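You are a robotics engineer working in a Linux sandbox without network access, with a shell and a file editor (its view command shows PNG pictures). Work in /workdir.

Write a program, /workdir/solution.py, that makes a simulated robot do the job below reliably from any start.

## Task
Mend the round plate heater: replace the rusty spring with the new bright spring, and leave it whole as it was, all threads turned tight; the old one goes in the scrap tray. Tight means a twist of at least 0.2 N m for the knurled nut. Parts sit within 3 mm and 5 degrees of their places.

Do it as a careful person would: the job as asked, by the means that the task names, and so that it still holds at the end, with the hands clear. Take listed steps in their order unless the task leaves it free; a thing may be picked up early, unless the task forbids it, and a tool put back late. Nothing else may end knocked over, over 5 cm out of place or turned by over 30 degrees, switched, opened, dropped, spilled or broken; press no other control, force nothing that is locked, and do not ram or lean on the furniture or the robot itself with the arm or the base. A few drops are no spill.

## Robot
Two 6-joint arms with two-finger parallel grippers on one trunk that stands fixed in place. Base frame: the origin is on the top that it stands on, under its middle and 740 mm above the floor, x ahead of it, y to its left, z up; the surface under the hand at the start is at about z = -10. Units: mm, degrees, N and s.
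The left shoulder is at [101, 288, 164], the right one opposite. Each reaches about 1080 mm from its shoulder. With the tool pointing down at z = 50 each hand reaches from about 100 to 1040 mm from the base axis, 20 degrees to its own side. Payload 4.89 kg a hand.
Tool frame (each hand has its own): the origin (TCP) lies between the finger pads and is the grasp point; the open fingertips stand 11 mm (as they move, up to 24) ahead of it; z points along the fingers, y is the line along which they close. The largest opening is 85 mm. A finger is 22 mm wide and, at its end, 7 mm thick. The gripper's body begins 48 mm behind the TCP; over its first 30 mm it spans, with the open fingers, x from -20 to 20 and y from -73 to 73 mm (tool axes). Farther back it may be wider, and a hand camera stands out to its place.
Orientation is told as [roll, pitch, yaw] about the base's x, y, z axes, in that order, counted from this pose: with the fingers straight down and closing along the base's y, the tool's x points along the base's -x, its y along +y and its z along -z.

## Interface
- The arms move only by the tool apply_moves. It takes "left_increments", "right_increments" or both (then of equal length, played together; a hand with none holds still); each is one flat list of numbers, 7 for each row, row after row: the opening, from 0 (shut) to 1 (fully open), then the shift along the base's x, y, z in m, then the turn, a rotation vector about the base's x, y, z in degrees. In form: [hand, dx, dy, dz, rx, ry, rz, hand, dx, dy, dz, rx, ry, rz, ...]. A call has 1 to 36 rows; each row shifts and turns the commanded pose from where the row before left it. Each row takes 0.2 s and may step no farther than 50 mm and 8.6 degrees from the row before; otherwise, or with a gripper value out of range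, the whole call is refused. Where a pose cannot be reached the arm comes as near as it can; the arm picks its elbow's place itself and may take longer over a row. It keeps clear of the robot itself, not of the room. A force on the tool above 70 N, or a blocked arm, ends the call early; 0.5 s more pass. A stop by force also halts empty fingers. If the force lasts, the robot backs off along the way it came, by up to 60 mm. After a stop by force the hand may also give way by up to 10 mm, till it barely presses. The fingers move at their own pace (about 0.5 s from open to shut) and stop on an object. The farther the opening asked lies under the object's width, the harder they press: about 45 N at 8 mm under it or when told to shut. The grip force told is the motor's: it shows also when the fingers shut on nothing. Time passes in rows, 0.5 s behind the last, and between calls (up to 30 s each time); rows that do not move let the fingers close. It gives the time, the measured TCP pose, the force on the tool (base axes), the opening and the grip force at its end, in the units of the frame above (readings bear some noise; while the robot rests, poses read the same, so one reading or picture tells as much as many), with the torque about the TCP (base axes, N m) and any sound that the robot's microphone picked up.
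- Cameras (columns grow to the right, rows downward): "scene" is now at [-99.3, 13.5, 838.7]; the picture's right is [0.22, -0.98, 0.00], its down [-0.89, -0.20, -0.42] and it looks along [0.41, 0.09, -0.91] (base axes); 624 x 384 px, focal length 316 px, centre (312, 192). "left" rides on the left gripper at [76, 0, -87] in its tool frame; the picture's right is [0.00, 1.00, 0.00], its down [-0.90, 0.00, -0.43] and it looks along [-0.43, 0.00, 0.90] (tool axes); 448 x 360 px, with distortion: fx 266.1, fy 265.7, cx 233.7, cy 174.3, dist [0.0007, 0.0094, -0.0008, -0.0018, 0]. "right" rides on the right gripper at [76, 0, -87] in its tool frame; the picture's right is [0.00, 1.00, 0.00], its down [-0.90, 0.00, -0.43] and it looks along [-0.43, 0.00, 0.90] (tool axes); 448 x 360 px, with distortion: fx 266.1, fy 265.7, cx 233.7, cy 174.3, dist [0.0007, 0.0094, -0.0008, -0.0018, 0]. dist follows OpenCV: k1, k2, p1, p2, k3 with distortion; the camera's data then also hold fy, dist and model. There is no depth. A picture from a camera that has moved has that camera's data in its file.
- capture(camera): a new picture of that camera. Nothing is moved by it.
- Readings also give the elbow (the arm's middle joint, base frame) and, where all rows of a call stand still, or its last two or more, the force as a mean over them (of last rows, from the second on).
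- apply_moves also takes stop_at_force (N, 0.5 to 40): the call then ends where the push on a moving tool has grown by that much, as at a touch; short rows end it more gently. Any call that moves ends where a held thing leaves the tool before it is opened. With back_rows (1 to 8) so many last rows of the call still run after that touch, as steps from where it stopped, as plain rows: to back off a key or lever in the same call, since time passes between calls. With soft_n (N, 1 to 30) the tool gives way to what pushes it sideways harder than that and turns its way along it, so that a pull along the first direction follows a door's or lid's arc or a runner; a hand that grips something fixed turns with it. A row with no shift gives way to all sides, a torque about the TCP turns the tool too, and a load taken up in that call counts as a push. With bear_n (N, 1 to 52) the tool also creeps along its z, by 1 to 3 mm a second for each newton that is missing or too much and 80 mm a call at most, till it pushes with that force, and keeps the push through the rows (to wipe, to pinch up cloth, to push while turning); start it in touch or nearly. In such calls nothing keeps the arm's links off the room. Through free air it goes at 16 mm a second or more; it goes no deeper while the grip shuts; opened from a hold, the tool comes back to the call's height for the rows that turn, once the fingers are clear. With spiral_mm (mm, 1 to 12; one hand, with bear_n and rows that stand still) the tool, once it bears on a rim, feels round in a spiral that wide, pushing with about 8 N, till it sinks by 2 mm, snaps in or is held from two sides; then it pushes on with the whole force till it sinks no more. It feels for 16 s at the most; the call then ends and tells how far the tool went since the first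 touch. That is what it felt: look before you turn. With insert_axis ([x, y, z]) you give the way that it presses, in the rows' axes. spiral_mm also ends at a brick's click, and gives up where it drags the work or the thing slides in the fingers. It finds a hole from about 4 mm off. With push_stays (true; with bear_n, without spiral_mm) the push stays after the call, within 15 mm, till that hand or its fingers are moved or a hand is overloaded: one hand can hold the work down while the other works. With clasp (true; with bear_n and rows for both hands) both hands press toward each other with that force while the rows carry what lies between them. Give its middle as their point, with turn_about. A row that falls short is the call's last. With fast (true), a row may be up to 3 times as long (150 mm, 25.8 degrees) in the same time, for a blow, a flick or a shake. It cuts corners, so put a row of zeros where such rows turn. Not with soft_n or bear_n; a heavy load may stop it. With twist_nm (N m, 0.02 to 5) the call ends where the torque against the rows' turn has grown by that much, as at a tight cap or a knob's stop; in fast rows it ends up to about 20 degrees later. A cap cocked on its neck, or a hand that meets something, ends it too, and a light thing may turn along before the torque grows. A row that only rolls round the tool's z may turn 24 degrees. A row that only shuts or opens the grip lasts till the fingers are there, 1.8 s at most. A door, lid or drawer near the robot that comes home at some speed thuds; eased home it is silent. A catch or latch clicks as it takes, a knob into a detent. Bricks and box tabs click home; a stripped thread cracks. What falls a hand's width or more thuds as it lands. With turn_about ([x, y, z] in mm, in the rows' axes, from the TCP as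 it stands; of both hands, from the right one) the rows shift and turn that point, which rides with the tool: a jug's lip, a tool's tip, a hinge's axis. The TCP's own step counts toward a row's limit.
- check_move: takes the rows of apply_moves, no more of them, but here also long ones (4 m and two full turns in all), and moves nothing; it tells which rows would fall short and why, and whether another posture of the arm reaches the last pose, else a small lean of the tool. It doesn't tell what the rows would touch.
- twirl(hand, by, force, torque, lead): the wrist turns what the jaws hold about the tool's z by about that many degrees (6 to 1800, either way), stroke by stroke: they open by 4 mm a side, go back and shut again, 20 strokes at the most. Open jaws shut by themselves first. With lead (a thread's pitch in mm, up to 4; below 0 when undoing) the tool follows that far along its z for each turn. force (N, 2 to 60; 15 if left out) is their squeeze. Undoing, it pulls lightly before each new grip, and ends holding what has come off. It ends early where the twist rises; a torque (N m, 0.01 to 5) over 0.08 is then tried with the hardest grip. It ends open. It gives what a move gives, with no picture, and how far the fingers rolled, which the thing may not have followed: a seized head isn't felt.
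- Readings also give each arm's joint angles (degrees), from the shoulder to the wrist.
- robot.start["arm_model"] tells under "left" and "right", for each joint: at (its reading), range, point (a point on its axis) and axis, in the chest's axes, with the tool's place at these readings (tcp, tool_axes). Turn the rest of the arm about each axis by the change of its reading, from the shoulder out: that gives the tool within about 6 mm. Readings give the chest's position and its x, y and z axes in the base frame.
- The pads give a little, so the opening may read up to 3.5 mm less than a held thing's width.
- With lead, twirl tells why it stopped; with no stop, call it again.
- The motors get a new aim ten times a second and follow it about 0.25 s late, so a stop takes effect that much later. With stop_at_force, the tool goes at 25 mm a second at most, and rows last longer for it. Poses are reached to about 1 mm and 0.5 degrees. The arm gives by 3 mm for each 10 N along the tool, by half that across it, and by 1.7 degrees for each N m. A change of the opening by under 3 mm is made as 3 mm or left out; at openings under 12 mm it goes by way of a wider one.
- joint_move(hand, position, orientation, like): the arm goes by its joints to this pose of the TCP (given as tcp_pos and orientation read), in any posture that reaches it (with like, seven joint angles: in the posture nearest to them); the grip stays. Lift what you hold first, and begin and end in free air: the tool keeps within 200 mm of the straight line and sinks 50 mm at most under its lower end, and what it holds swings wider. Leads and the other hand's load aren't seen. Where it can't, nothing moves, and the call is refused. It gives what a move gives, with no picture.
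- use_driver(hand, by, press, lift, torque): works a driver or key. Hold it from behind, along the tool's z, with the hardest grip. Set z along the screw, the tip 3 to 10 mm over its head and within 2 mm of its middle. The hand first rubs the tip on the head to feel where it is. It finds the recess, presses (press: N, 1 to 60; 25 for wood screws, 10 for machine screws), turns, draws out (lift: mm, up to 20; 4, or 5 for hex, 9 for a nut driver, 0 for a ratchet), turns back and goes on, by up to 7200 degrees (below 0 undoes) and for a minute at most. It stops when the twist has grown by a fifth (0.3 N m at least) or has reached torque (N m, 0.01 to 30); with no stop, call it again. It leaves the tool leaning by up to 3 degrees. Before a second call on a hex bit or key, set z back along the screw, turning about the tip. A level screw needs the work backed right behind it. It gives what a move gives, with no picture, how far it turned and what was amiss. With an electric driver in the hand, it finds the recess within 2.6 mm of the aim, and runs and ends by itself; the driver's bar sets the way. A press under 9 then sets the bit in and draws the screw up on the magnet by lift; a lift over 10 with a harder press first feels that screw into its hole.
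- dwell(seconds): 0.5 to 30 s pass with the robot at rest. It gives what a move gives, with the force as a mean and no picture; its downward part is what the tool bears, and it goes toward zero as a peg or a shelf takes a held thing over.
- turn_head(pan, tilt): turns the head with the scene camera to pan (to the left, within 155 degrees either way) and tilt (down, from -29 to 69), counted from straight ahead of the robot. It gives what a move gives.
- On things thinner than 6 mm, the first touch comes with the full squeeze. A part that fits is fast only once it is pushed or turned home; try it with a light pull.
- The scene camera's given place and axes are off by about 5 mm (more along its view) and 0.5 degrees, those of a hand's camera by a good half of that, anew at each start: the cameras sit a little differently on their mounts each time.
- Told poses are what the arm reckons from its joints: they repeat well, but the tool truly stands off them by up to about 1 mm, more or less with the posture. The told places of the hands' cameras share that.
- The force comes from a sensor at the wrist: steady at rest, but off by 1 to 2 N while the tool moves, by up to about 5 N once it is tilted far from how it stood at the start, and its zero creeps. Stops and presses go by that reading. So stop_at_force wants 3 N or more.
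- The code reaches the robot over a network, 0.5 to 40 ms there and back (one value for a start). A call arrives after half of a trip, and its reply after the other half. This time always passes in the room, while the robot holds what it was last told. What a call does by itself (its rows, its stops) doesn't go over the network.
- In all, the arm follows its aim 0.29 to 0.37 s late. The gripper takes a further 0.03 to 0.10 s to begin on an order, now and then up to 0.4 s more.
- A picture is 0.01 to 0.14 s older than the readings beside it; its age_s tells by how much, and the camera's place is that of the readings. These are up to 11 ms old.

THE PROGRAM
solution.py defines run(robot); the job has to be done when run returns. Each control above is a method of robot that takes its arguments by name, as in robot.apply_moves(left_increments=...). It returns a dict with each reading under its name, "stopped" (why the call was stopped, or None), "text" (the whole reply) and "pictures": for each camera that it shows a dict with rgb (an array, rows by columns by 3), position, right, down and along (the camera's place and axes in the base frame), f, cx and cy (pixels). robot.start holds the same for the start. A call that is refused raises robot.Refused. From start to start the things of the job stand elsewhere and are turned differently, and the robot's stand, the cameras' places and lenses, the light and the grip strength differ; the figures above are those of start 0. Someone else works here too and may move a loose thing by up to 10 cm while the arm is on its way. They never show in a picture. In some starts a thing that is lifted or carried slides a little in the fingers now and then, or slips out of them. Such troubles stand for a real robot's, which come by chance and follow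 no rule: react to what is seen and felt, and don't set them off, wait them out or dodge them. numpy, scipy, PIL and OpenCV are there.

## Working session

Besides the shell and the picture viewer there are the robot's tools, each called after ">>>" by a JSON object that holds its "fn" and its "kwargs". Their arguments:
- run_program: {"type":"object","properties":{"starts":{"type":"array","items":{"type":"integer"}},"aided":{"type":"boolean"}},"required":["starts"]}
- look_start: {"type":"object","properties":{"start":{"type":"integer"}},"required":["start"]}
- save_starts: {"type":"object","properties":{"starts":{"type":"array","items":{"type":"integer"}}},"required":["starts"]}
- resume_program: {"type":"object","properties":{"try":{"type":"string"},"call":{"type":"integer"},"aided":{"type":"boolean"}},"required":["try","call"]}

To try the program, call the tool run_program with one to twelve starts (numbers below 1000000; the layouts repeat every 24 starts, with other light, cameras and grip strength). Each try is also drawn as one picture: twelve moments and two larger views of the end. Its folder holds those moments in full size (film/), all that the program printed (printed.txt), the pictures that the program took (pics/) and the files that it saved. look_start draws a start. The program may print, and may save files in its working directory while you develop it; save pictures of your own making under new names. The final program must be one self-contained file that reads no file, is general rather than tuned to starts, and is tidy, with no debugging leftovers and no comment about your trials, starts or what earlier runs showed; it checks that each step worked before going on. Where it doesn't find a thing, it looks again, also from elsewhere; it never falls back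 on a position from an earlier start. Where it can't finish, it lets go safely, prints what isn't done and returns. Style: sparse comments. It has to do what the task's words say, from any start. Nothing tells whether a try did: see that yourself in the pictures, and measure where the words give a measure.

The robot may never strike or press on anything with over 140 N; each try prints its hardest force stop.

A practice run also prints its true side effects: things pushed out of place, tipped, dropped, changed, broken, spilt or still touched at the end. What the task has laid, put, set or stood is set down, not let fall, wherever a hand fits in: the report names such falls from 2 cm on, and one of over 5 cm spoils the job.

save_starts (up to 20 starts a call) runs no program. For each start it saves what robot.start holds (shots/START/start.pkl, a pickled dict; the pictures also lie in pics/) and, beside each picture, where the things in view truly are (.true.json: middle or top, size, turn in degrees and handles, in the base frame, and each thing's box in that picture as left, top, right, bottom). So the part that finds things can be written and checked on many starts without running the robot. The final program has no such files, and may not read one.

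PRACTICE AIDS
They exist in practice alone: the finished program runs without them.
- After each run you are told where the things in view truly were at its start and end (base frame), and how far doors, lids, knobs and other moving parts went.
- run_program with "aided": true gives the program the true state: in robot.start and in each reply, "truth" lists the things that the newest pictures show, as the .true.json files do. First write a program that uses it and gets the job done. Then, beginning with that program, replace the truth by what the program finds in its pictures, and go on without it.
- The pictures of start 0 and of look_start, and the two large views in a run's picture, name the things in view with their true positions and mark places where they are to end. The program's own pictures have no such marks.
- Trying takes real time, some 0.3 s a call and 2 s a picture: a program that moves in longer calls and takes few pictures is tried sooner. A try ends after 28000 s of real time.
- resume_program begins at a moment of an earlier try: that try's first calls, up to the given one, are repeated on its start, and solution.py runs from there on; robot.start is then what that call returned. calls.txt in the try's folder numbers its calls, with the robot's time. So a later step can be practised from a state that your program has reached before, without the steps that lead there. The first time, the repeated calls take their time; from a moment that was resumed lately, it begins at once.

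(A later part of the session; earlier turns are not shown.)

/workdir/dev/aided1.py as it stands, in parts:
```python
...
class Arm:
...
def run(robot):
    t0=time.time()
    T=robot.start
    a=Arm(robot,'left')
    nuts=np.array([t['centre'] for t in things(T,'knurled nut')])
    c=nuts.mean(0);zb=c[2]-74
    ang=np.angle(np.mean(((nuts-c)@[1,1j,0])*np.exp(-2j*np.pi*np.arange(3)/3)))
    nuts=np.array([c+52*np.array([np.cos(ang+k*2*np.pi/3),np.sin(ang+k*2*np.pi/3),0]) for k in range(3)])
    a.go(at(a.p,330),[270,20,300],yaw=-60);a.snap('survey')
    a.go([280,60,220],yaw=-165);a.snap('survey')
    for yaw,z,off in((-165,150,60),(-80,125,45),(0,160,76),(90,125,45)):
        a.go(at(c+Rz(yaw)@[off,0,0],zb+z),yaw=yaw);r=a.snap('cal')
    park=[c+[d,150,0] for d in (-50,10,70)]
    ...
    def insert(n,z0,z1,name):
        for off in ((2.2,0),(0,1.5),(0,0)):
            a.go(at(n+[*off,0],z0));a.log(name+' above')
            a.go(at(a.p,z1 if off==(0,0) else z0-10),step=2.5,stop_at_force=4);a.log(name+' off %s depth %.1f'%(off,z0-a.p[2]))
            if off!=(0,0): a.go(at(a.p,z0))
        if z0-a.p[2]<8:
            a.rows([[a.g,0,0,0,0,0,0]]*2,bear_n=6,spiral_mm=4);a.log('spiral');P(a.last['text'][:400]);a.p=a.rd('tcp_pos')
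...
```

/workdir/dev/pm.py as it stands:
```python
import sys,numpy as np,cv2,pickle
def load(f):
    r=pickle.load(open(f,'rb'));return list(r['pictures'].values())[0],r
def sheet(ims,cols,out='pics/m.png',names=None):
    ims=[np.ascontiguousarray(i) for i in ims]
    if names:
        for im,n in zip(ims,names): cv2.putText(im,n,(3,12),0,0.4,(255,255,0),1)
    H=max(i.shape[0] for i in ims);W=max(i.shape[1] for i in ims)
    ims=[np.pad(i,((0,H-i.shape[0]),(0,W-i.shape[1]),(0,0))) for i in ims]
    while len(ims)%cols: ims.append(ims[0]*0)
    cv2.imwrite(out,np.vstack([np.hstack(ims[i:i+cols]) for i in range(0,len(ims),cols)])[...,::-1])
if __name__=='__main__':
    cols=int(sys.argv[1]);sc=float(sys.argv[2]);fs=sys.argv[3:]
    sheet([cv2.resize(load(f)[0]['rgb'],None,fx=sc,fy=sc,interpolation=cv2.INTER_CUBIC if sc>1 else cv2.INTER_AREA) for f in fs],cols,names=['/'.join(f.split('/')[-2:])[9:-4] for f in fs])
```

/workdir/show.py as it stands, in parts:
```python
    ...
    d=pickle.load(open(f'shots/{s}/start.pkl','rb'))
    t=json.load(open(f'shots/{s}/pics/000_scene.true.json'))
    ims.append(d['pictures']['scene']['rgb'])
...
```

View /workdir/pics/m.png

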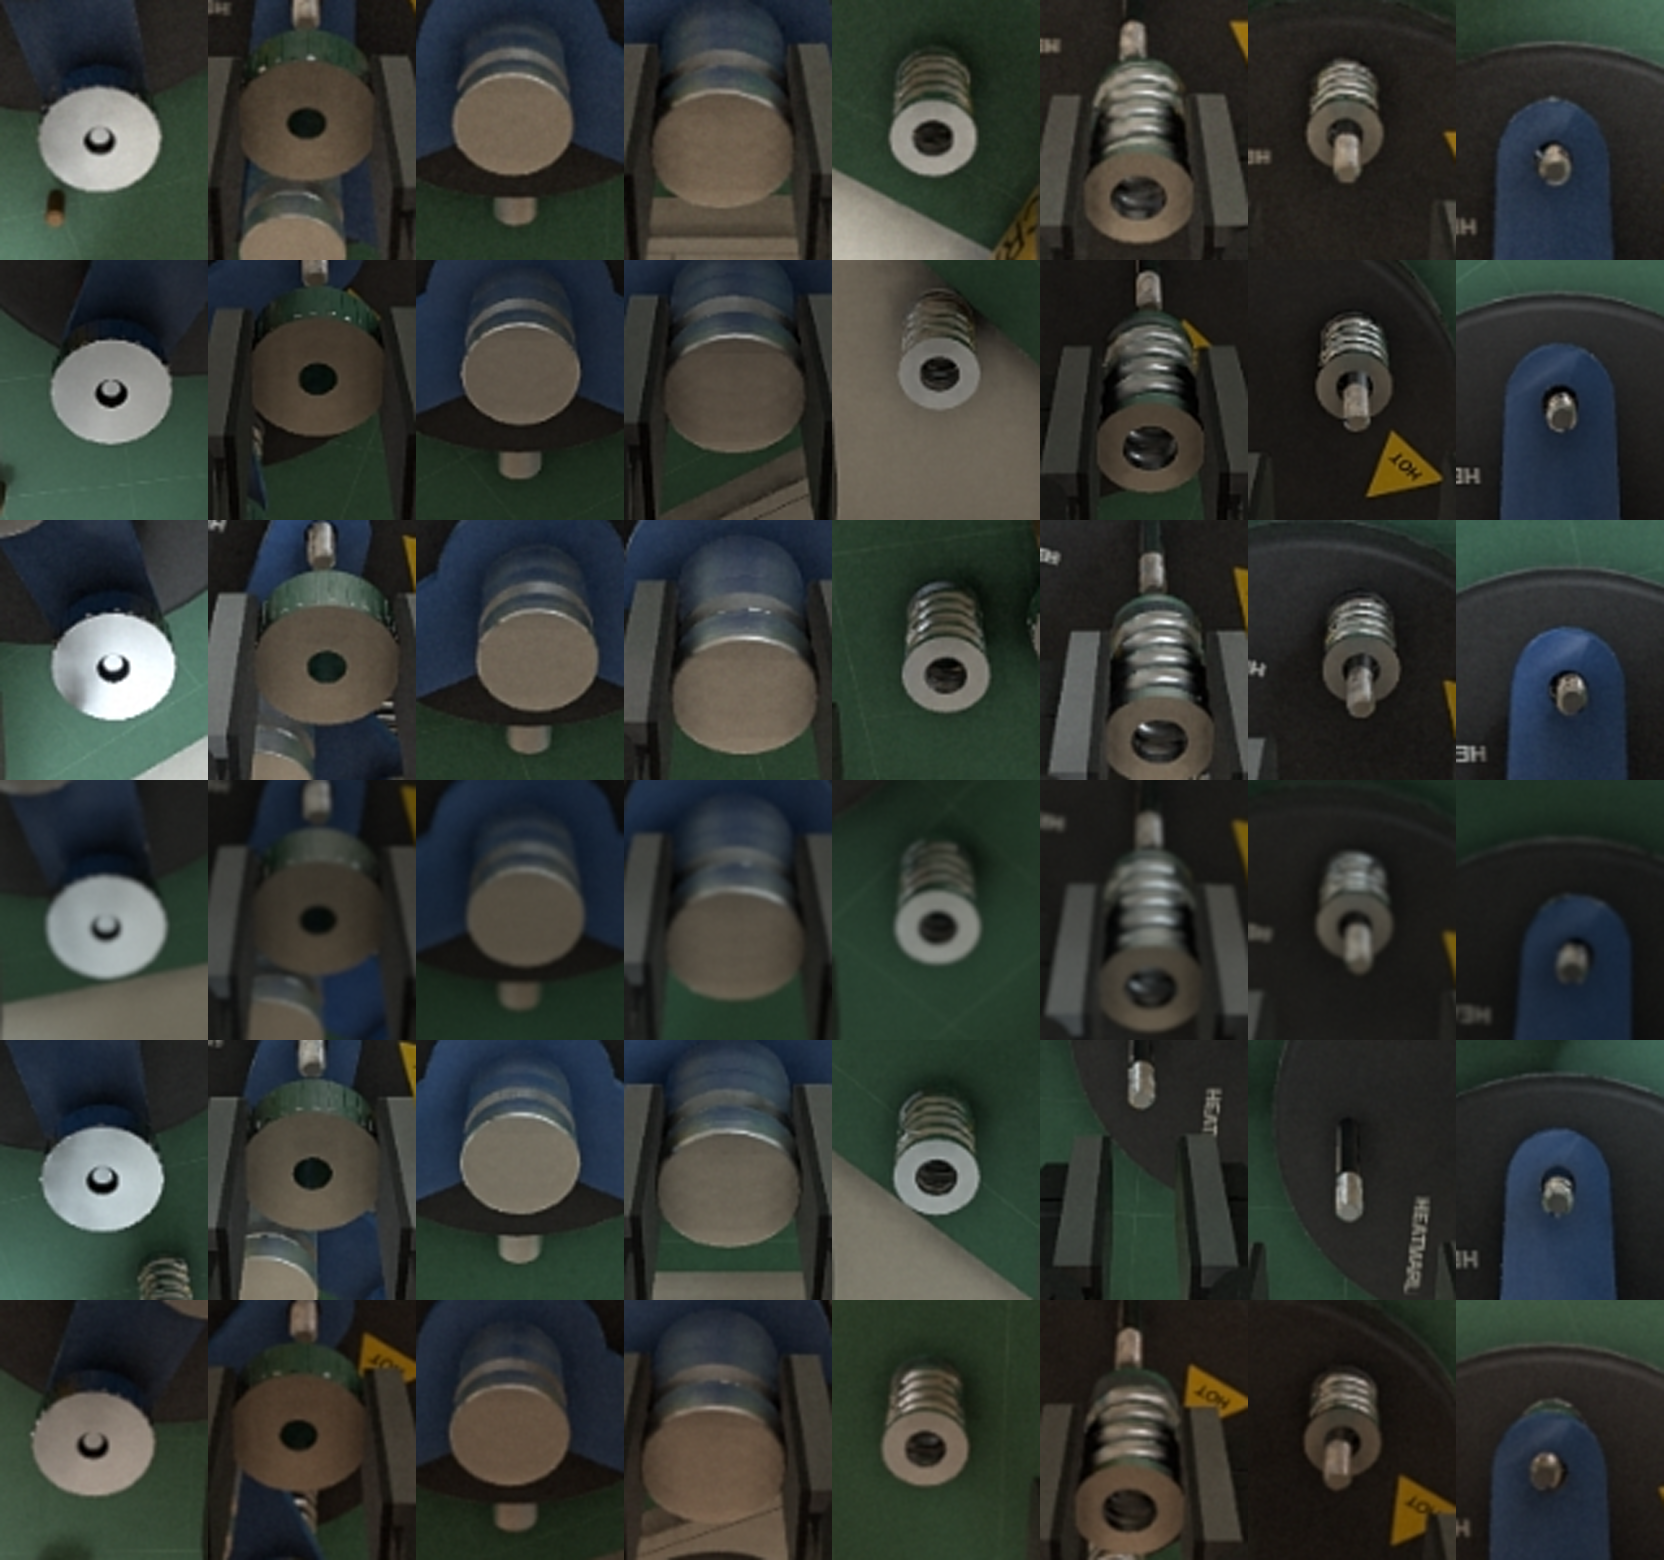

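```bash
cd /workdir; cat > dev/vis.py <<'E'
import cv2
import numpy as np
from scipy import ndimage
from scipy.optimize import least_squares
from scipy.spatial.transform import Rotation

UP = np.array([0.0, 0.0, 1.0])


def turn(vector):
    """Rotation matrix of a rotation vector in degrees."""
    return cv2.Rodrigues(np.radians(np.asarray(vector, float)))[0]


def yawed(angle):
    return turn([0, 0, angle])


def heading(vector):
    return float(np.degrees(np.arctan2(vector[1], vector[0])))


def wrap(angle, period=360):
    return (angle + period / 2) % period - period / 2


def at(point, z):
    return np.array([point[0], point[1], z], float)


def apart(a, b):
    """Level distance."""
    return np.linalg.norm(np.asarray(a)[..., :2] - np.asarray(b)[..., :2], axis=-1)


def compass(count):
    angles = np.arange(count) * 2 * np.pi / count
    return np.stack([np.cos(angles), np.sin(angles), np.zeros(count)], axis=1)


class Pose:
    def __init__(self, pos, axes=None):
        self.pos = np.array(pos, float)
        self.axes = np.eye(3) if axes is None else axes

    def __call__(self, points):
        return np.asarray(points) @ self.axes.T + self.pos

    def __mul__(self, other):
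        return Pose(self(other.pos), self.axes @ other.axes)

    def inverse(self):
        return Pose(-self.pos @ self.axes, self.axes.T)

    def nudged(self, step):
        return Pose(self.pos + step[:3], turn(step[3:6]) @ self.axes)

    @property
    def yaw(self):
        return heading(self.axes[:, 0])

    @property
    def lean(self):
        return float(np.degrees(np.arccos(min(1.0, abs(self.axes[2, 2])))))


class View:
    """A picture with the geometry of its camera."""

    def __init__(self, picture, mount=None):
        axes = np.stack([picture["right"], picture["down"], picture["along"]], axis=1)
        self.told = Pose(picture["position"], Rotation.from_matrix(axes).as_matrix())
        self.camera = self.told if mount is None else self.told * mount
        self.focal = np.array([picture["f"], picture.get("fy", picture["f"])])
        self.centre = np.array([picture["cx"], picture["cy"]])
        self.dist = np.array(picture.get("dist", np.zeros(5)), float)
        self.rgb = cv2.GaussianBlur(np.asarray(picture["rgb"], np.float32), (0, 0), 0.6)
        red, green, blue = cv2.split(self.rgb)
        grey = (red + green + blue) / 3
        self.layers = {
            "any": np.dstack([grey, 1.5 * (red - green), red / 2 + green / 2 - blue]),
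            "blue": blue - (red + 2 * green) / 3,
            "yellow": (red + green) / 2 - blue,
            "ungreen": red - green,
        }

    def project(self, points):
        local = (np.asarray(points, float) - self.camera.pos) @ self.camera.axes
        depth = np.maximum(local[..., 2], 1.0)
        x, y = np.clip(local[..., 0] / depth, -4, 4), np.clip(local[..., 1] / depth, -4, 4)
        k1, k2, p1, p2, k3 = self.dist
        r2 = x * x + y * y
        gain = 1 + r2 * (k1 + r2 * (k2 + r2 * k3))
        u = x * gain + 2 * p1 * x * y + p2 * (r2 + 2 * x * x)
        v = y * gain + p1 * (r2 + 2 * y * y) + 2 * p2 * x * y
        return np.stack([u, v], axis=-1) * self.focal + self.centre

    def lift(self, points, z):
        """Slides points along their lines of sight to the height z."""
        ray = np.asarray(points, float) - self.camera.pos
        return self.camera.pos + ray * (z - self.camera.pos[2]) / ray[..., 2:]

    def shows(self, pixels, margin=3):
        size = np.array(self.rgb.shape[1::-1])
        return np.all((pixels >= margin) & (pixels <= size - 1 - margin), axis=-1)


def sample(image, pixels):
    """Image values at a two-dimensional array of pixels."""
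    return cv2.remap(image, pixels.astype(np.float32), None, cv2.INTER_LINEAR, borderMode=cv2.BORDER_REPLICATE)


class Outline:
    """Edge points of a flat face, their outward normals and the depth of the wall below."""

    def __init__(self, points, normals, layer="any", wall=0.0):
        self.points, self.normals, self.layer, self.wall = points, normals, layer, wall


def ring_outline(radius, hole=0.0, z=0.0):
    rim, bore = compass(40), compass(20 if hole else 0) if hole else np.zeros((0, 3))
    return Outline(np.vstack([rim * radius, bore * hole]) + z * UP, np.vstack([rim, -bore]))


def find_edges(view, outline, pose, reach):
    """For each visible outline point: the point, its picture normal, the edge found along it and a weight."""
    points, normals = outline.points, outline.normals
    facing = np.sum((pose.inverse()(view.camera.pos) - points) * normals, axis=1) > 0
    points = points - np.outer(facing * outline.wall, UP)
    pixels = view.project(pose(points))
    along = view.project(pose(points + 0.2 * np.cross(UP, normals))) - pixels
    across = np.stack([-along[:, 1], along[:, 0]], axis=1)
    across /= np.linalg.norm(across, axis=1, keepdims=True) + 1e-9
    steps = np.arange(-reach - 1, reach + 1.01, 0.25)
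    profile = sample(view.layers[outline.layer], pixels[:, None] + steps[:, None] * across[:, None])
    drop = profile[:, :-8] - profile[:, 8:]
    drop = np.linalg.norm(drop, axis=2) if drop.ndim == 3 else drop
    drop = ndimage.gaussian_filter1d(drop, 1.0, axis=1, mode="nearest")
    best = np.argmax(drop, axis=1)
    strength = drop.max(axis=1)
    good = view.shows(pixels, reach + 2) & (best > 0) & (best < drop.shape[1] - 1) & (strength > 3)
    edges = pixels + steps[4:-4][best, None] * across
    return points[good], across[good], edges[good], np.minimum(1, strength[good] / 15)


def edge_misses(view, found, pose):
    points, across, edges, _ = found
    return np.sum((view.project(pose(points)) - edges) * across, axis=1)


def fit(views, outlines, pose, slack, reaches=(4, 2.5, 2)):
    """Fits a pose to edges; slack is how far each of its six values may stray. Gives it with the share of edges met."""
    slack = np.array(slack, float)
    free = slack > 0
    pairs = [(view, outline) for view in views for outline in outlines]

    def moved(values):
        step = np.zeros(6)
        step[free] = values
        return pose.nudged(step)

    def misses(values):
        trial = moved(values)
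        return np.concatenate([edge_misses(view, f, trial) for (view, _), f in zip(pairs, found)])

    values = np.zeros(free.sum())
    for reach in reaches:
        found = [find_edges(view, outline, moved(values), reach) for view, outline in pairs]
        weights = np.concatenate([f[3] for f in found])
        values = least_squares(lambda v: np.append(misses(v) * weights, 0.5 * v / slack[free]), values,
                               loss="cauchy", f_scale=reach / 4, max_nfev=12).x
    total = sum(len(outline.points) for _, outline in pairs)
    return moved(values), np.sum(np.abs(misses(values)) < 1.0) / total
E
cat > dev/t2.py <<'E'
import sys;sys.path.insert(0,'dev')
from pm import *
from vis import *
import glob
np.set_printoptions(suppress=True,precision=2,linewidth=200)
def truth(r,n): return [np.array(t['centre'],float) for t in r['truth'] if t['name']==n]
out={}
for s in (0,2,3,5,7,8,10,16,21,23):
    L=[load(f) for f in sorted(glob.glob(f'runs/009_start{s}/0[1-7]_*'))]
    nuts=np.array([t['centre'] for t in __import__('json').load(open(f'shots/{s}/pics/000_scene.true.json'))['things'] if t['name']=='knurled nut'])+[0,0,8]
    c=nuts.mean(0);ang=np.degrees(np.angle(np.mean(((nuts-c)@[1,1j,0])*np.exp(-2j*np.pi*np.arange(3)/3))))
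    views=[View(p) for p,r in L]
    h0=Pose(c,yawed(ang))
    x=np.zeros(12)
    def outl(x):
        o=ring_outline(13+x[9],3.5+x[10])
        return Outline(np.vstack([o.points+d*(52+x[11]) for d in compass(3)]),np.tile(o.normals,(3,1)))
    def setup(x):
        m=Pose(x[:3],turn(x[3:6]))
        for v in views: v.camera=v.told*m
        return h0.nudged(np.array([x[6],x[7],0,0,0,x[8]]))
    for reach in (8,6,4,3,2,2):
        h=setup(x);o=outl(x)
        if reach>4:
            k=np.tile(np.arange(60)<40,3);o2=Outline(o.points[k],o.normals[k])
        else: o2=o
        F=[find_edges(v,o2,h,reach) for v in views]
        idx=[np.argmin(np.linalg.norm(f[0][:,None]-o.points,axis=2),1) if len(f[0]) else np.zeros(0,int) for f in F]
        def res(x):
            h=setup(x);o=outl(x)
            return np.concatenate([edge_misses(v,(o.points[i],)+f[1:],h)*f[3] for v,f,i in zip(views,F,idx)]+[x[:6]/[8,8,8,1,1,1],x[9:]*(30 if reach>4 else .1)])
        x=least_squares(res,x,loss='cauchy',f_scale=reach/4).x
    h=setup(x);r=res(x)
    print(s,x,'n',len(r),'med',np.median(abs(r)).round(2))
    out[s]=(x[:6],h.pos,h.axes)
    m=Pose(x[:3],turn(x[3:6]))
    errs=[]
    for v in views:
        for d in compass(3):
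            p,q=fit([v],[ring_outline(12.9,3.5)],Pose(h(d*52)),[3,3,0,0,0,0])
            if q>.7: errs.append(apart(p.pos,h(d*52)))
    print('   ',np.array(errs))
pickle.dump(out,open('dev/cal9.pkl','wb'))
E
python3 dev/t2.py
```

```text
0 [ 0.18 -0.22  0.17 -0.1   0.14  0.15 -0.65  0.16  0.23  0.13 -0.04  0.01] n 1039 med 0.24
    [0.08 0.16 0.1  0.14 0.21 0.18 0.22 0.06 0.05 0.06 0.02 0.2  0.04 0.08 0.14 0.12 0.16]
2 [-2.93  1.51 -0.83 -0.11  0.69 -0.15  0.09 -0.26  0.45  0.09 -0.05 -0.  ] n 978 med 0.24
    [0.18 0.07 0.1  0.08 0.25 0.24 0.19 0.11 0.17 0.25 0.36 0.21 0.21 0.19 0.12 0.43]
3 [ 0.99  0.18  6.38  0.05 -0.07  0.5   0.25  1.13 -0.07  0.02 -0.03 -0.23] n 997 med 0.24
    [0.09 0.02 0.14 0.31 0.24 0.24 0.2  0.23 0.26 0.33 0.22 0.21 0.2  0.44 0.21 0.24]
5 [-3.69 -2.93  3.38 -0.08  0.2   0.24  0.9  -0.05 -0.32  0.1  -0.04 -0.  ] n 1089 med 0.23
    [0.2  0.05 0.12 0.12 0.23 0.05 0.08 0.02 0.03 0.02 0.1  0.1  0.18 0.13 0.34 0.05 0.08]
7 [-3.43 -2.13 -2.02 -0.54  0.46 -0.26 -0.4  -0.16 -0.07  0.23 -0.13 -0.01] n 1036 med 0.25
    [0.07 0.2  0.01 0.06 0.44 0.39 0.12 0.09 0.33 0.15 0.08 0.12 0.23 0.21]
8 [-3.17 -2.8  -4.31 -0.14  0.51 -0.19  0.22 -0.   -0.1   0.3  -0.09  0.15] n 1130 med 0.25
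    [0.24 0.05 0.03 0.07 0.38 0.23 0.27 0.16 0.12 0.34 0.25 0.07 0.32 0.23 0.33 0.06 0.33]
10 [-0.04 -1.32  2.51 -0.55  0.21 -0.06  0.06  0.45 -0.19  0.1   0.01  0.1 ] n 1125 med 0.25
    [0.2  0.33 0.23 0.13 0.2  0.2  0.35 0.4  0.3  0.12 0.11 0.2  0.1  0.16 0.18 0.13 0.09 0.05 0.34]
16 [-1.37 -0.68  0.56 -0.22  0.31 -0.09 -0.12 -0.18 -0.08  0.08 -0.02 -0.05] n 1105 med 0.24
    [0.06 0.09 0.04 0.16 0.19 0.1  0.42 0.28 0.04 0.08 0.09 0.1  0.1  0.03 0.02 0.09 0.19 0.14]
21 [ 1.49 -2.    0.96 -0.05  0.05 -0.25 -0.26  0.52  0.34  0.12 -0.07 -0.07] n 902 med 0.24
    [0.07 0.14 0.14 0.11 0.17 0.13 0.26 0.07 0.06 0.19 0.09 0.1  0.06 0.1  0.27]
23 [ 2.96  0.88 -7.05  0.17  0.1  -0.07 -0.06  0.43 -0.18  0.21 -0.16 -0.16] n 1082 med 0.24
    [0.02 0.34 0.13 0.1  0.12 0.37 0.16 0.28 0.18 0.14 0.17 0.21 0.2  0.03 0.22 0.29 0.18]
```

```bash
cd /workdir; cat > dev/t3.py <<'E'
import sys;sys.path.insert(0,'dev')
from pm import *
from vis import *
import glob
np.set_printoptions(suppress=True,precision=2,linewidth=200)
cal=pickle.load(open('dev/cal9.pkl','rb'))
def V(s,n):
    x=cal[s][0];p,r=load(glob.glob(f'runs/009_start{s}/{n}_*')[0]);v=View(p,Pose(x[:3],turn(x[3:])));v.r=r;return v
def H(s): return Pose(cal[s][1]-[0,0,82],cal[s][2])
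def ortho(v,pose,z,half,res):
    g=np.arange(-half,half+res/2,res);X,Y=np.meshgrid(g,-g)
    im=sample(v.rgb,v.project(pose(np.dstack([X,Y,X*0+z])))).clip(0,255)
    im=(255*(im/255)**0.7).astype(np.uint8)
    for k in range(-int(half//10)*10,int(half)+1,10):
        i=int(round((k+half)/res));im[i,::4]=(255,255,0) if k==0 else 200;im[::4,i]=(255,255,0) if k==0 else 200
    return im
if __name__=='__main__':
    ims=[ortho(V(0,'42'),H(0),28,85,.25),ortho(V(0,'22'),H(0),66,85,.25),ortho(V(16,'42'),H(16),66,85,.25)]
    v=V(5,'32');t=[t for t in v.r['truth'] if 'top' in t][0]
    ims.append(ortho(v,Pose(at(t['top'],0),yawed(t['yaw'])),t['top'][2]+21,85,.25))
    sheet(ims,2)
E
python3 dev/t3.py
```

```text
(no output)
```

View /workdir/pics/m.png

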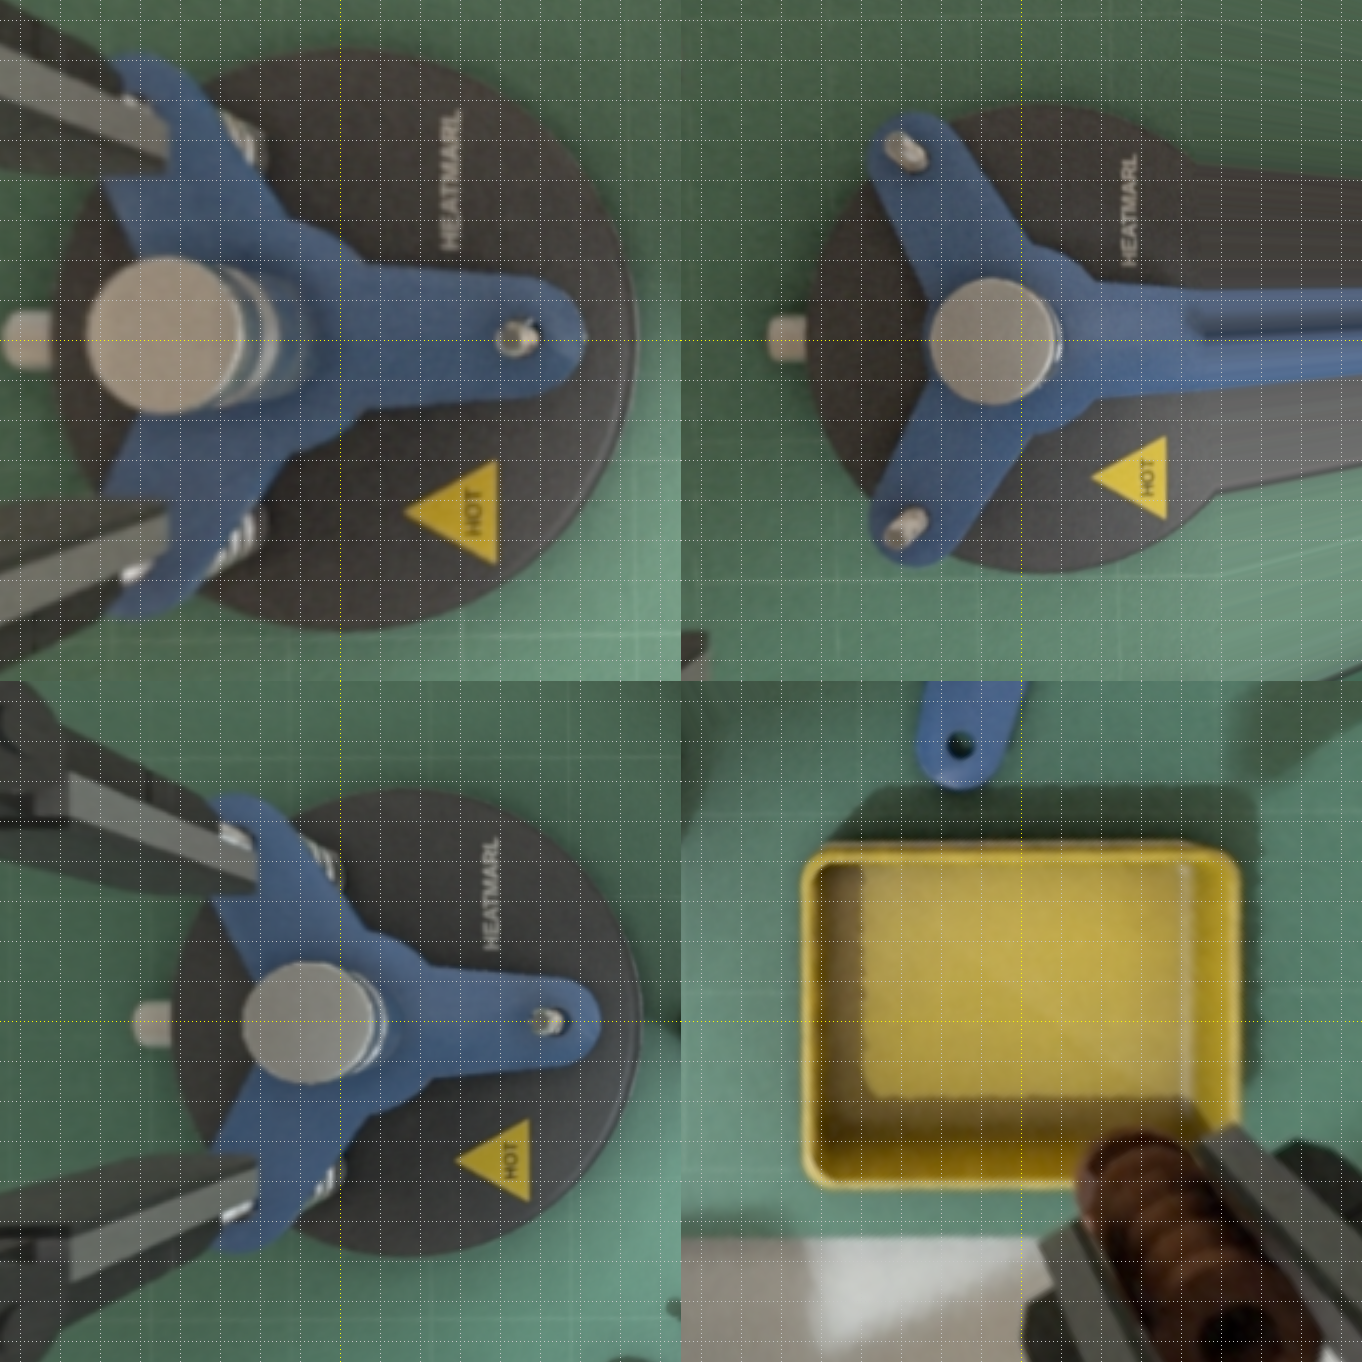

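```bash
cd /workdir; cat >> dev/vis.py <<'E'


def polygon_outline(corners, spacing, z, layer):
    """Outline of a polygon whose corners run anticlockwise."""
    points, normals = [], []
    corners = np.array([at(corner, z) for corner in corners])
    for a, b in zip(corners, np.roll(corners, -1, axis=0)):
        length = np.linalg.norm(b - a)
        for share in np.linspace(0.15, 0.85, int(length / spacing)):
            points.append(a + share * (b - a))
            normals.append(np.cross(b - a, UP) / length)
    return Outline(np.array(points), np.array(normals), layer)


def bracket_outline():
    """The blue three-armed plate, counted from the top of its knob."""
    points, normals = [], []
    for side in (-1, 1):
        for x in np.linspace(24, 50, 7):
            points.append([x, side * (16.5 - 0.102 * x), 0])
            normals.append([0.1, side * 0.995, 0])
    arcs = ((52, 11.2, range(-75, 76, 15)), (52, -3.75, range(0, 360, 30)), (0, 24, range(45, 76, 10)))
    for x, radius, angles in arcs:
        for angle in angles:
            way = yawed(angle)[:, 0]
            points.append(way * abs(radius) + [x, 0, 0])
            normals.append(way * np.sign(radius))
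    thirds = [yawed(angle).T for angle in (0, 120, 240)]
    return Outline(np.vstack([points @ third for third in thirds]) - 32 * UP,
                   np.vstack([normals @ third for third in thirds]), "blue", wall=6.0)
E
cat > dev/t4.py <<'E'
import sys;sys.path.insert(0,'dev')
from t3 import *
rim=Outline(compass(90)*75+25*UP,compass(90),'ungreen')
lab=polygon_outline([(15.5,-43),(39.3,-56.3),(39.3,-29.7)],2,28,'yellow')
br=bracket_outline();knob=ring_outline(11.5)
def tool(v): return Pose(v.r['left_tcp_pos'],Rotation.from_euler('xyz',v.r['left_orientation'],degrees=True).as_matrix())
def rv(p): return Rotation.from_matrix(p.axes).as_euler('xyz',degrees=True)
for s in cal:
    print('==',s)
    h=H(s);o=[]
    for n in ('05','22','23','25','28','37','41','42','58'):
        p,q=fit([V(s,n)],[rim,lab],h,[5,5,0,0,0,5],(6,3,2));d=h.inverse()*p
        o.append('%s:%.1f,%.1f,%.1f(%.1f)'%(n,*d.pos[:2],d.yaw,q))
    print(' '.join(o))
    o=[]
    for n in ('08','09','10','44','49','54'):
        v=V(s,n);T=tool(v);v.camera=T.inverse()*v.camera
        p,q=fit([v],[ring_outline(13.1,3.45)],Pose([0,0,-13]),[3,1,5,.5,8,0],(7,4,2,2))
        o.append('%.1f,%.1f,%.1f/%.1f(%.1f)'%(*p.pos,rv(p)[1],q))
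    print('  nut',' '.join(o));o=[]
    for n in ('36','37','38'):
        v=V(s,n);T=tool(v);v.camera=T.inverse()*v.camera
        p,q=fit([v],[ring_outline(9.2,4.7)],Pose([0,0,-6]),[3,1,5,.5,8,0],(5,4,2,2))
        o.append('%.1f,%.1f,%.1f/%.1f(%.1f)'%(*p.pos,rv(p)[1],q))
    for n in ('24','25','41'):
        v=V(s,n);T=tool(v);v.camera=T.inverse()*v.camera
        p,q=fit([v],[br,knob],Pose([0,0,-4],yawed(180)),[3,1,5,1,8,8],(5,4,2,2))
        o.append('| %.1f,%.1f,%.1f/%.1f,%.1f(%.1f)'%(*p.pos,rv(p)[1],wrap(p.yaw-180),q))
    print('  spr',' '.join(o))
E
python3 dev/t4.py
```

```text
== 0
05:0.9,0.3,-0.4(0.4) 22:0.1,0.5,-0.6(0.6) 23:-0.7,0.1,0.3(0.8) 25:-0.9,-0.1,0.5(0.7) 28:0.2,0.4,-0.6(0.6) 37:0.3,0.4,-0.5(0.6) 41:-0.6,-0.2,0.5(0.6) 42:-0.5,-0.1,0.4(0.7) 58:0.8,0.4,-1.3(0.6)Traceback (most recent call last):
  File "/workdir/dev/t4.py", line 17, in <module>
    v=V(s,n);T=tool(v);v.camera=T.inverse()*v.camera
               ~~~~^^^
  File "/workdir/dev/t4.py", line 6, in tool
    def tool(v): return Pose(v.r['left_tcp_pos'],Rotation.from_euler('xyz',v.r['left_orientation'],degrees=True).as_matrix())
                             ~~~^^^^^^^^^^^^^^^^
KeyError: 'left_tcp_pos'
```

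```bash
cd /workdir; python3 - <<'E'
import re
s=open('dev/t4.py').read()
s=re.sub(r"def tool\(v\).*\n","""def tool(v):
    d=pickle.load(open(f'shots/{s}/start.pkl','rb'))
    T=Pose(d['left_tcp_pos'],Rotation.from_euler('xyz',d['left_orientation'],degrees=True).as_matrix())
    return v.told*View(d['pictures']['left']).told.inverse()*T
""",s)
open('dev/t4.py','w').write(s)
import pickle
r=pickle.load(open('runs/009_start0/05_cal.pkl','rb'));print(r.keys(),r['text'])
E
python3 dev/t4.py
```

```text
dict_keys(['stopped', 'text', 'taken', 'truth', 'pictures']) taken
== 0
05:0.9,0.3,-0.4(0.4) 22:0.1,0.5,-0.6(0.6) 23:-0.7,0.1,0.3(0.8) 25:-0.9,-0.1,0.5(0.7) 28:0.2,0.4,-0.6(0.6) 37:0.3,0.4,-0.5(0.6) 41:-0.6,-0.2,0.5(0.6) 42:-0.5,-0.1,0.4(0.7) 58:0.8,0.4,-1.3(0.6)
  nut 1.3,-0.0,-13.1/-2.0(0.8) 0.1,-0.0,-16.5/-2.0(0.9) -0.1,-0.0,-16.3/-1.8(0.9) 1.3,0.0,-13.7/-1.8(0.9) 2.9,-0.1,-13.4/-1.1(0.9) 2.1,-0.1,-12.6/-0.8(0.9)
  spr -1.2,-0.1,-4.9/-2.6(1.0) -1.2,-0.0,-5.0/-1.5(0.9) -1.4,-0.1,-4.7/-1.9(0.9) | -1.2,-0.0,-2.7/-0.4,0.1(0.6) | -1.5,-0.1,-2.8/0.0,0.2(0.7) | -1.1,-0.1,-2.7/-0.0,0.1(0.7)
== 2
05:0.4,0.5,-0.4(0.6) 22:0.3,0.9,-0.4(0.6) 23:-0.6,-0.8,0.6(0.7) 25:-0.6,-0.7,0.4(0.7) 28:1.3,-0.2,-0.4(0.6) 37:0.8,0.5,-0.4(0.6) 41:-0.6,-1.0,0.9(0.6) 42:-0.5,-0.9,0.6(0.8) 58:0.6,-0.1,-0.2(0.6)
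  nut 0.6,0.3,-12.4/-1.1(0.8) 2.0,0.2,-15.8/-1.7(0.8) 1.9,0.2,-15.7/-1.6(0.8) 1.6,0.3,-13.7/-2.0(0.9) 3.0,0.3,-13.0/-2.4(0.9) 3.2,0.3,-14.0/-2.9(0.8)
  spr 0.0,0.1,-4.6/-1.9(1.0) -0.2,0.1,-4.2/-1.7(0.9) -0.1,0.1,-4.3/-2.1(1.0) | -1.7,0.1,-2.0/0.2,0.9(0.7) | -1.5,0.1,-2.1/0.0,0.9(0.7) | -2.5,0.1,-1.7/0.1,0.5(0.7)
== 3
05:1.1,0.2,-0.6(0.4) 22:0.7,1.1,-0.6(0.5) 23:-0.3,0.4,1.0(0.7) 25:-0.7,0.3,0.9(0.6) 28:0.7,1.1,-0.6(0.6) 37:0.4,1.0,-0.6(0.6) 41:-0.5,0.2,1.1(0.6) 42:-0.4,0.2,0.9(0.7) 58:1.2,0.4,-1.4(0.5)
  nut 1.8,-0.2,-12.8/-0.7(0.8) 2.3,-0.1,-17.8/-2.3(0.8) 1.7,-0.1,-17.0/-1.1(0.8) 2.2,-0.1,-14.1/-1.7(0.8) 2.5,-0.2,-13.3/-0.6(0.8) 1.8,-0.2,-12.2/0.4(0.8)
  spr -0.5,-0.1,-6.4/-1.7(1.0) 0.2,-0.1,-7.2/-2.9(0.8) -0.3,-0.1,-6.5/-1.7(1.0) | -1.0,-0.2,-3.0/-0.2,0.3(0.7) | -1.2,-0.2,-3.1/0.1,0.4(0.7) | 2.5,0.0,-7.4/0.9,1.2(0.1)
== 5
05:0.8,0.2,-0.4(0.6) 22:1.0,0.4,0.0(0.6) 23:0.4,-0.4,0.7(0.8) 25:0.4,-0.1,0.6(0.7) 28:0.8,-0.2,0.3(0.7) 37:0.8,0.1,0.1(0.6) 41:0.1,0.0,0.7(0.7) 42:0.4,0.0,0.5(0.8) 58:-0.6,0.4,-0.9(0.1)
  nut -0.2,-0.3,-11.9/-0.3(0.9) 2.0,-0.1,-17.0/-2.0(1.0) 1.6,-0.2,-16.4/-1.5(1.0) -1.6,0.2,-11.9/-35.2(0.3) 2.6,-0.2,-16.5/-1.2(0.8) 2.5,-0.2,-12.5/-1.9(1.0)
  spr 0.4,-0.3,-5.9/-2.2(1.0) 0.2,-0.4,-5.6/-1.7(1.0) 0.6,-0.4,-6.1/-2.3(0.9) | -0.4,-0.3,-2.5/-0.2,0.1(0.7) | -0.3,-0.3,-2.6/-0.2,0.1(0.7) | -0.7,-0.3,-2.6/0.1,-0.2(0.7)
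== 7
05:0.5,-0.3,-0.2(0.3) 22:0.3,0.7,-0.5(0.6) 23:0.0,-1.0,0.4(0.7) 25:-0.7,-1.0,0.4(0.7) 28:-0.1,-1.2,-0.3(0.6) 37:-0.1,-0.2,-0.2(0.6) 41:-0.7,-0.6,0.4(0.6) 42:-0.5,-0.9,0.3(0.8) 58:0.7,-0.8,0.1(0.6)
  nut 2.7,0.2,-13.6/-3.6(0.9) 1.8,0.1,-15.0/-1.2(0.9) 3.3,0.2,-17.0/-3.8(0.9) 3.7,0.2,-14.2/-2.9(0.9) 3.0,0.2,-14.6/-3.5(0.8) 2.1,0.2,-13.7/-2.8(0.9)
  spr -0.7,0.1,-4.8/-3.0(1.0) -1.6,-0.1,-3.9/-0.5(0.8) -0.9,-0.0,-4.7/-3.5(0.8) | -1.3,0.1,-1.8/-0.0,0.5(0.6) | -1.4,0.1,-1.9/0.0,0.5(0.7) | -0.3,0.1,-1.9/0.1,0.4(0.7)
== 8
05:1.1,-0.2,-0.2(0.6) 22:0.6,0.5,0.2(0.6) 23:1.0,-0.4,0.2(0.8) 25:0.6,-0.6,0.2(0.8) 28:0.5,-1.3,0.3(0.7) 37:0.6,-0.4,0.2(0.7) 41:0.1,-0.6,0.2(0.7) 42:0.2,-0.7,0.0(0.8) 58:0.9,-0.6,0.3(0.6)
  nut 0.8,-0.5,-12.6/-1.5(0.9) 2.0,-0.4,-15.7/-1.2(0.8) 2.0,-0.4,-15.8/-2.0(0.9) -11.1,-0.6,4.3/11.2(0.6) 2.3,-0.5,-14.6/-4.0(0.9) 1.1,-0.5,-12.3/-1.7(1.0)
  spr 0.0,-0.6,-5.1/-3.5(1.0) 0.5,-0.6,-5.7/-3.2(0.9) 0.4,-0.6,-5.5/-2.6(0.9) | -0.6,-0.6,-1.3/-0.2,0.1(0.6) | -0.6,-0.6,-1.3/-0.3,0.1(0.7) | -0.5,-0.6,-2.0/-0.2,-2.1(0.7)
== 10
05:-0.2,0.1,-6.5(0.3) 22:0.4,-0.0,0.7(0.5) 23:-0.2,-0.1,0.6(0.9) 25:-0.5,-0.1,0.7(0.8) 28:0.0,-0.2,0.7(0.6) 37:0.6,0.1,0.5(0.5) 41:-0.2,-0.2,0.7(0.8) 42:-0.2,-0.2,0.7(0.9) 58:-1.8,0.0,4.9(0.1)
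  nut 1.9,0.0,-12.0/-1.3(0.9) 2.0,0.0,-15.0/-1.5(0.8) 1.5,0.0,-14.4/-0.8(0.8) -3.1,0.0,-6.9/-10.4(0.2) 1.3,-0.0,-12.3/-2.0(0.9) 2.1,0.0,-11.7/-1.3(0.8)
  spr -0.8,0.0,-5.3/-2.5(1.0) -0.8,0.0,-5.4/-2.1(0.9) -0.9,0.0,-5.2/-2.0(0.9) | -0.5,-0.0,-2.0/-0.0,0.3(0.7) | -0.4,0.0,-2.1/-0.1,0.2(0.7) | -0.9,0.0,-2.4/-0.0,-0.1(0.7)
== 16
05:0.7,0.1,-0.3(0.4) 22:0.5,0.3,-0.1(0.6) 23:0.1,-0.4,0.7(0.8) 25:-0.1,-0.5,0.9(0.7) 28:0.9,-0.3,-0.0(0.6) 37:0.3,-0.1,0.5(0.7) 41:-0.4,-0.2,0.9(0.7) 42:0.1,-0.4,0.6(0.8) 58:0.4,0.4,-0.3(0.6)
  nut 2.3,-0.1,-12.8/-2.1(0.9) -10.9,-0.2,1.3/11.5(0.6) 2.1,-0.1,-15.6/-1.7(0.8) 1.1,-0.1,-15.1/-0.9(0.8) 1.2,-0.1,-12.8/-1.1(0.8) 2.2,-0.0,-12.8/-1.4(1.0)
  spr -0.8,-0.1,-5.7/-2.8(1.0) -0.3,0.1,-5.6/-38.2(0.3) 0.0,0.1,-6.2/-36.1(0.4) | -1.4,-0.1,-2.7/0.1,0.4(0.7) | -1.4,-0.1,-2.7/0.0,0.3(0.7) | -1.8,-0.2,-2.9/-0.2,0.5(0.7)
== 21
05:1.0,0.5,-0.7(0.6) 22:0.7,1.2,-0.9(0.6) 23:-0.3,0.1,0.4(0.7) 25:-0.2,0.2,0.6(0.6) 28:1.1,0.8,-0.9(0.6) 37:1.0,0.8,-0.9(0.6) 41:0.1,0.1,0.5(0.6) 42:-0.3,-0.0,0.4(0.7) 58:1.1,0.8,-1.3(0.5)
  nut 2.5,-0.2,-14.6/-2.1(0.9) 1.9,-0.1,-18.1/-1.5(0.8) 3.2,-0.2,-19.9/-3.4(0.9) 1.4,-0.1,-13.1/-1.0(0.8) 3.7,-0.2,-14.4/-2.3(0.9) 1.5,-0.2,-15.9/-1.5(0.9)
  spr -0.5,-0.1,-5.3/-2.1(0.9) -0.4,-0.1,-5.4/-2.4(1.0) -0.8,-0.1,-4.9/-1.2(0.9) | -0.7,-0.2,-2.4/-0.1,0.7(0.7) | -0.9,-0.2,-2.5/0.0,0.5(0.7) | 0.2,-0.2,-2.6/-0.2,0.4(0.7)
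== 23
05:0.9,0.2,-0.6(0.5) 22:0.3,0.2,-0.3(0.6) 23:-0.3,-0.1,0.5(0.7) 25:-0.5,-0.2,0.6(0.6) 28:0.5,0.3,-0.4(0.6) 37:0.7,0.3,-0.5(0.6) 41:-0.6,-0.0,0.4(0.6) 42:-0.5,-0.0,0.4(0.7) 58:1.2,0.1,-1.3(0.5)
  nut 1.7,-0.2,-13.8/-2.6(0.9) 2.1,-0.1,-16.3/-2.4(0.9) 1.6,-0.1,-15.4/-0.8(0.8) 1.9,-0.1,-12.4/-0.2(0.9) 2.1,-0.1,-13.9/-0.5(0.9) 3.2,-0.2,-13.9/-2.1(0.9)
  spr -1.7,-0.0,-4.1/-2.0(1.0) -1.2,-0.0,-5.2/-2.4(0.7) -1.3,-0.1,-4.7/-2.4(0.8) | -0.2,-0.1,-2.6/-0.5,0.2(0.6) | -0.4,-0.1,-2.4/-0.3,0.4(0.7) | -0.5,-0.1,-2.6/-0.2,0.0(0.7)
```

>>> {"fn": "save_starts", "kwargs": {"starts": [2016,2017,2018,2019,2020,2021,2022,2023,2024,2025,2026,2027,2028,2029,2030,2031,2032,2033,2034,2035]}}

```text
shots/2016: start.pkl, pics/000_scene.true.json, pics/000_right.true.json, pics/000_left.true.json
shots/2017: start.pkl, pics/000_scene.true.json, pics/000_right.true.json, pics/000_left.true.json
shots/2018: start.pkl, pics/000_scene.true.json, pics/000_right.true.json, pics/000_left.true.json
shots/2019: start.pkl, pics/000_scene.true.json, pics/000_right.true.json, pics/000_left.true.json
shots/2020: start.pkl, pics/000_scene.true.json, pics/000_right.true.json, pics/000_left.true.json
shots/2021: start.pkl, pics/000_scene.true.json, pics/000_right.true.json, pics/000_left.true.json
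shots/2022: start.pkl, pics/000_scene.true.json, pics/000_right.true.json, pics/000_left.true.json
shots/2023: start.pkl, pics/000_scene.true.json, pics/000_right.true.json, pics/000_left.true.json
shots/2024: start.pkl, pics/000_scene.true.json, pics/000_right.true.json, pics/000_left.true.json
shots/2025: start.pkl, pics/000_scene.true.json, pics/000_right.true.json, pics/000_left.true.json
shots/2026: start.pkl, pics/000_scene.true.json, pics/000_right.true.json, pics/000_left.true.json
shots/2027: start.pkl, pics/000_scene.true.json, pics/000_right.true.json, pics/000_left.true.json
start 2028: the simulator could not run this start; take another
shots/2029: start.pkl, pics/000_scene.true.json, pics/000_right.true.json, pics/000_left.true.json
shots/2030: start.pkl, pics/000_scene.true.json, pics/000_right.true.json, pics/000_left.true.json
start 2031: the simulator could not run this start; take another
shots/2032: start.pkl, pics/000_scene.true.json, pics/000_right.true.json, pics/000_left.true.json
shots/2033: start.pkl, pics/000_scene.true.json, pics/000_right.true.json, pics/000_left.true.json
shots/2034: start.pkl, pics/000_scene.true.json, pics/000_right.true.json, pics/000_left.true.json
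shots/2035: start.pkl, pics/000_scene.true.json, pics/000_right.true.json, pics/000_left.true.json
```

>>> {"fn": "save_starts", "kwargs": {"starts": [2036,2037,2038,2039,480001,480004,480006,480009,480011,480012,480013,480014,480015,480017,480018,480019,480020,480022,720019,720015]}}

```text
shots/2036: start.pkl, pics/000_scene.true.json, pics/000_right.true.json, pics/000_left.true.json
shots/2037: start.pkl, pics/000_scene.true.json, pics/000_right.true.json, pics/000_left.true.json
shots/2038: start.pkl, pics/000_scene.true.json, pics/000_right.true.json, pics/000_left.true.json
shots/2039: start.pkl, pics/000_scene.true.json, pics/000_right.true.json, pics/000_left.true.json
shots/480001: start.pkl, pics/000_scene.true.json, pics/000_right.true.json, pics/000_left.true.json
shots/480004: start.pkl, pics/000_scene.true.json, pics/000_right.true.json, pics/000_left.true.json
shots/480006: start.pkl, pics/000_scene.true.json, pics/000_right.true.json, pics/000_left.true.json
shots/480009: start.pkl, pics/000_scene.true.json, pics/000_right.true.json, pics/000_left.true.json
shots/480011: start.pkl, pics/000_scene.true.json, pics/000_right.true.json, pics/000_left.true.json
start 480012: the simulator could not run this start; take another
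shots/480013: start.pkl, pics/000_scene.true.json, pics/000_right.true.json, pics/000_left.true.json
shots/480014: start.pkl, pics/000_scene.true.json, pics/000_right.true.json, pics/000_left.true.json
shots/480015: start.pkl, pics/000_scene.true.json, pics/000_right.true.json, pics/000_left.true.json
shots/480017: start.pkl, pics/000_scene.true.json, pics/000_right.true.json, pics/000_left.true.json
shots/480018: start.pkl, pics/000_scene.true.json, pics/000_right.true.json, pics/000_left.true.json
shots/480019: start.pkl, pics/000_scene.true.json, pics/000_right.true.json, pics/000_left.true.json
shots/480020: start.pkl, pics/000_scene.true.json, pics/000_right.true.json, pics/000_left.true.json
shots/480022: start.pkl, pics/000_scene.true.json, pics/000_right.true.json, pics/000_left.true.json
shots/720019: start.pkl, pics/000_scene.true.json, pics/000_right.true.json, pics/000_left.true.json
shots/720015: start.pkl, pics/000_scene.true.json, pics/000_right.true.json, pics/000_left.true.json
```

```bash
cd /workdir; cat > dev/lay.py <<'E'
import json,os,collections
G=collections.defaultdict(list)
for s in sorted(map(int,os.listdir('shots'))):
    f=f'shots/{s}/pics/000_scene.true.json'
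    if not os.path.exists(f): continue
    T=json.load(open(f))['things'];h=T[0]
    sp=[t for t in T if t['name']=='bright spring' and t['centre'][2]<h['centre'][2]-10];tr=[t for t in T if 'top' in t]
    I=lambda v:tuple(int(x) for x in v)
    d=(I(h['centre'][:2]),I(sp[0]['centre'][:2])+(sp[0]['tilt'],) if sp else None,I(tr[0]['top'][:2]) if tr else None)
    for e in G[s%24]:
        if abs(e[0][0][0]-d[0][0])+abs(e[0][0][1]-d[0][1])<4 and (d[1] is None or e[0][1] is None or abs(e[0][1][0]-d[1][0])<4): e[1].append(s);break
    else: G[s%24].append((d,[s]))
for k in sorted(G): print(k,*G[k])
E
python3 dev/lay.py
```

```text
0 (((357, 126), (195, 55, 0), (171, -29)), [0, 24, 2016])
1 (((332, 71), (117, 67, 0), (270, -117)), [1, 2017, 480001])
2 (((387, 27), (166, 36, 0), (248, -150)), [2]) (((399, 76), (178, 84, 0), (260, -101)), [2018])
3 (((381, 79), (259, 85, 0), (279, -65)), [3, 2019])
4 (((318, -34), (149, 49, 0), (122, -108)), [4, 480004]) (((376, -74), (207, 9, 0), (180, -148)), [2020])
5 (((265, 12), (176, 168, 0), (190, -153)), [5, 2021])
6 (((257, 46), (98, -14, 0), (138, -157)), [6, 2022, 480006])
7 (((378, 75), (258, 128, 0), (251, -128)), [7]) (((328, 77), (208, 130, 0), (201, -126)), [2023])
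8 (((293, 84), (244, -13, 0), (179, -131)), [8, 2024])
9 (((319, 58), (81, 222, 0), (189, -107)), [9, 2025, 480009])
10 (((289, 42), (170, 154, 0), (162, -122)), [10, 2026])
11 (((348, 88), (143, 177, 90), (111, 95)), [11, 35, 2027, 480011])
12 (((395, 5), (152, -22, 90), (220, -186)), [12])
13 (((301, 41), (117, 87, 0), (132, -59)), [13, 2029, 480013])
14 (((363, 90), (128, 133, 0), (190, -118)), [14, 2030]) (((306, 48), (71, 91, 0), (133, -160)), [480014])
15 (((353, 52), (200, 191, 0), (268, -135)), [39, 480015, 720015])
16 (((325, 79), (180, 109, 0), (164, -46)), [16, 1000, 2032])
17 (((292, 25), (132, -21, 0), (130, -178)), [17]) (((332, 83), (172, 38, 0), (169, -120)), [1001, 2033, 480017])
18 (((352, 2), (234, 56, 0), (112, -25)), [18, 2034, 480018])
19 (((-197, -99), (-56, -179, 0), None), [19]) (((297, 103), (156, 183, 0), (248, -100)), [43, 67, 2035, 480019, 720019])
20 (((380, 77), (181, 27, 90), (256, -117)), [20]) (((281, 88), (81, 38, 90), (157, -105)), [2036, 480020])
21 (((418, 118), (258, 193, 0), (181, 61)), [21, 2037])
22 (((345, 60), (123, -15, 0), (144, 157)), [22, 2038, 480022])
23 (((364, 42), (202, 67, 0), (165, -85)), [23, 2039])
```

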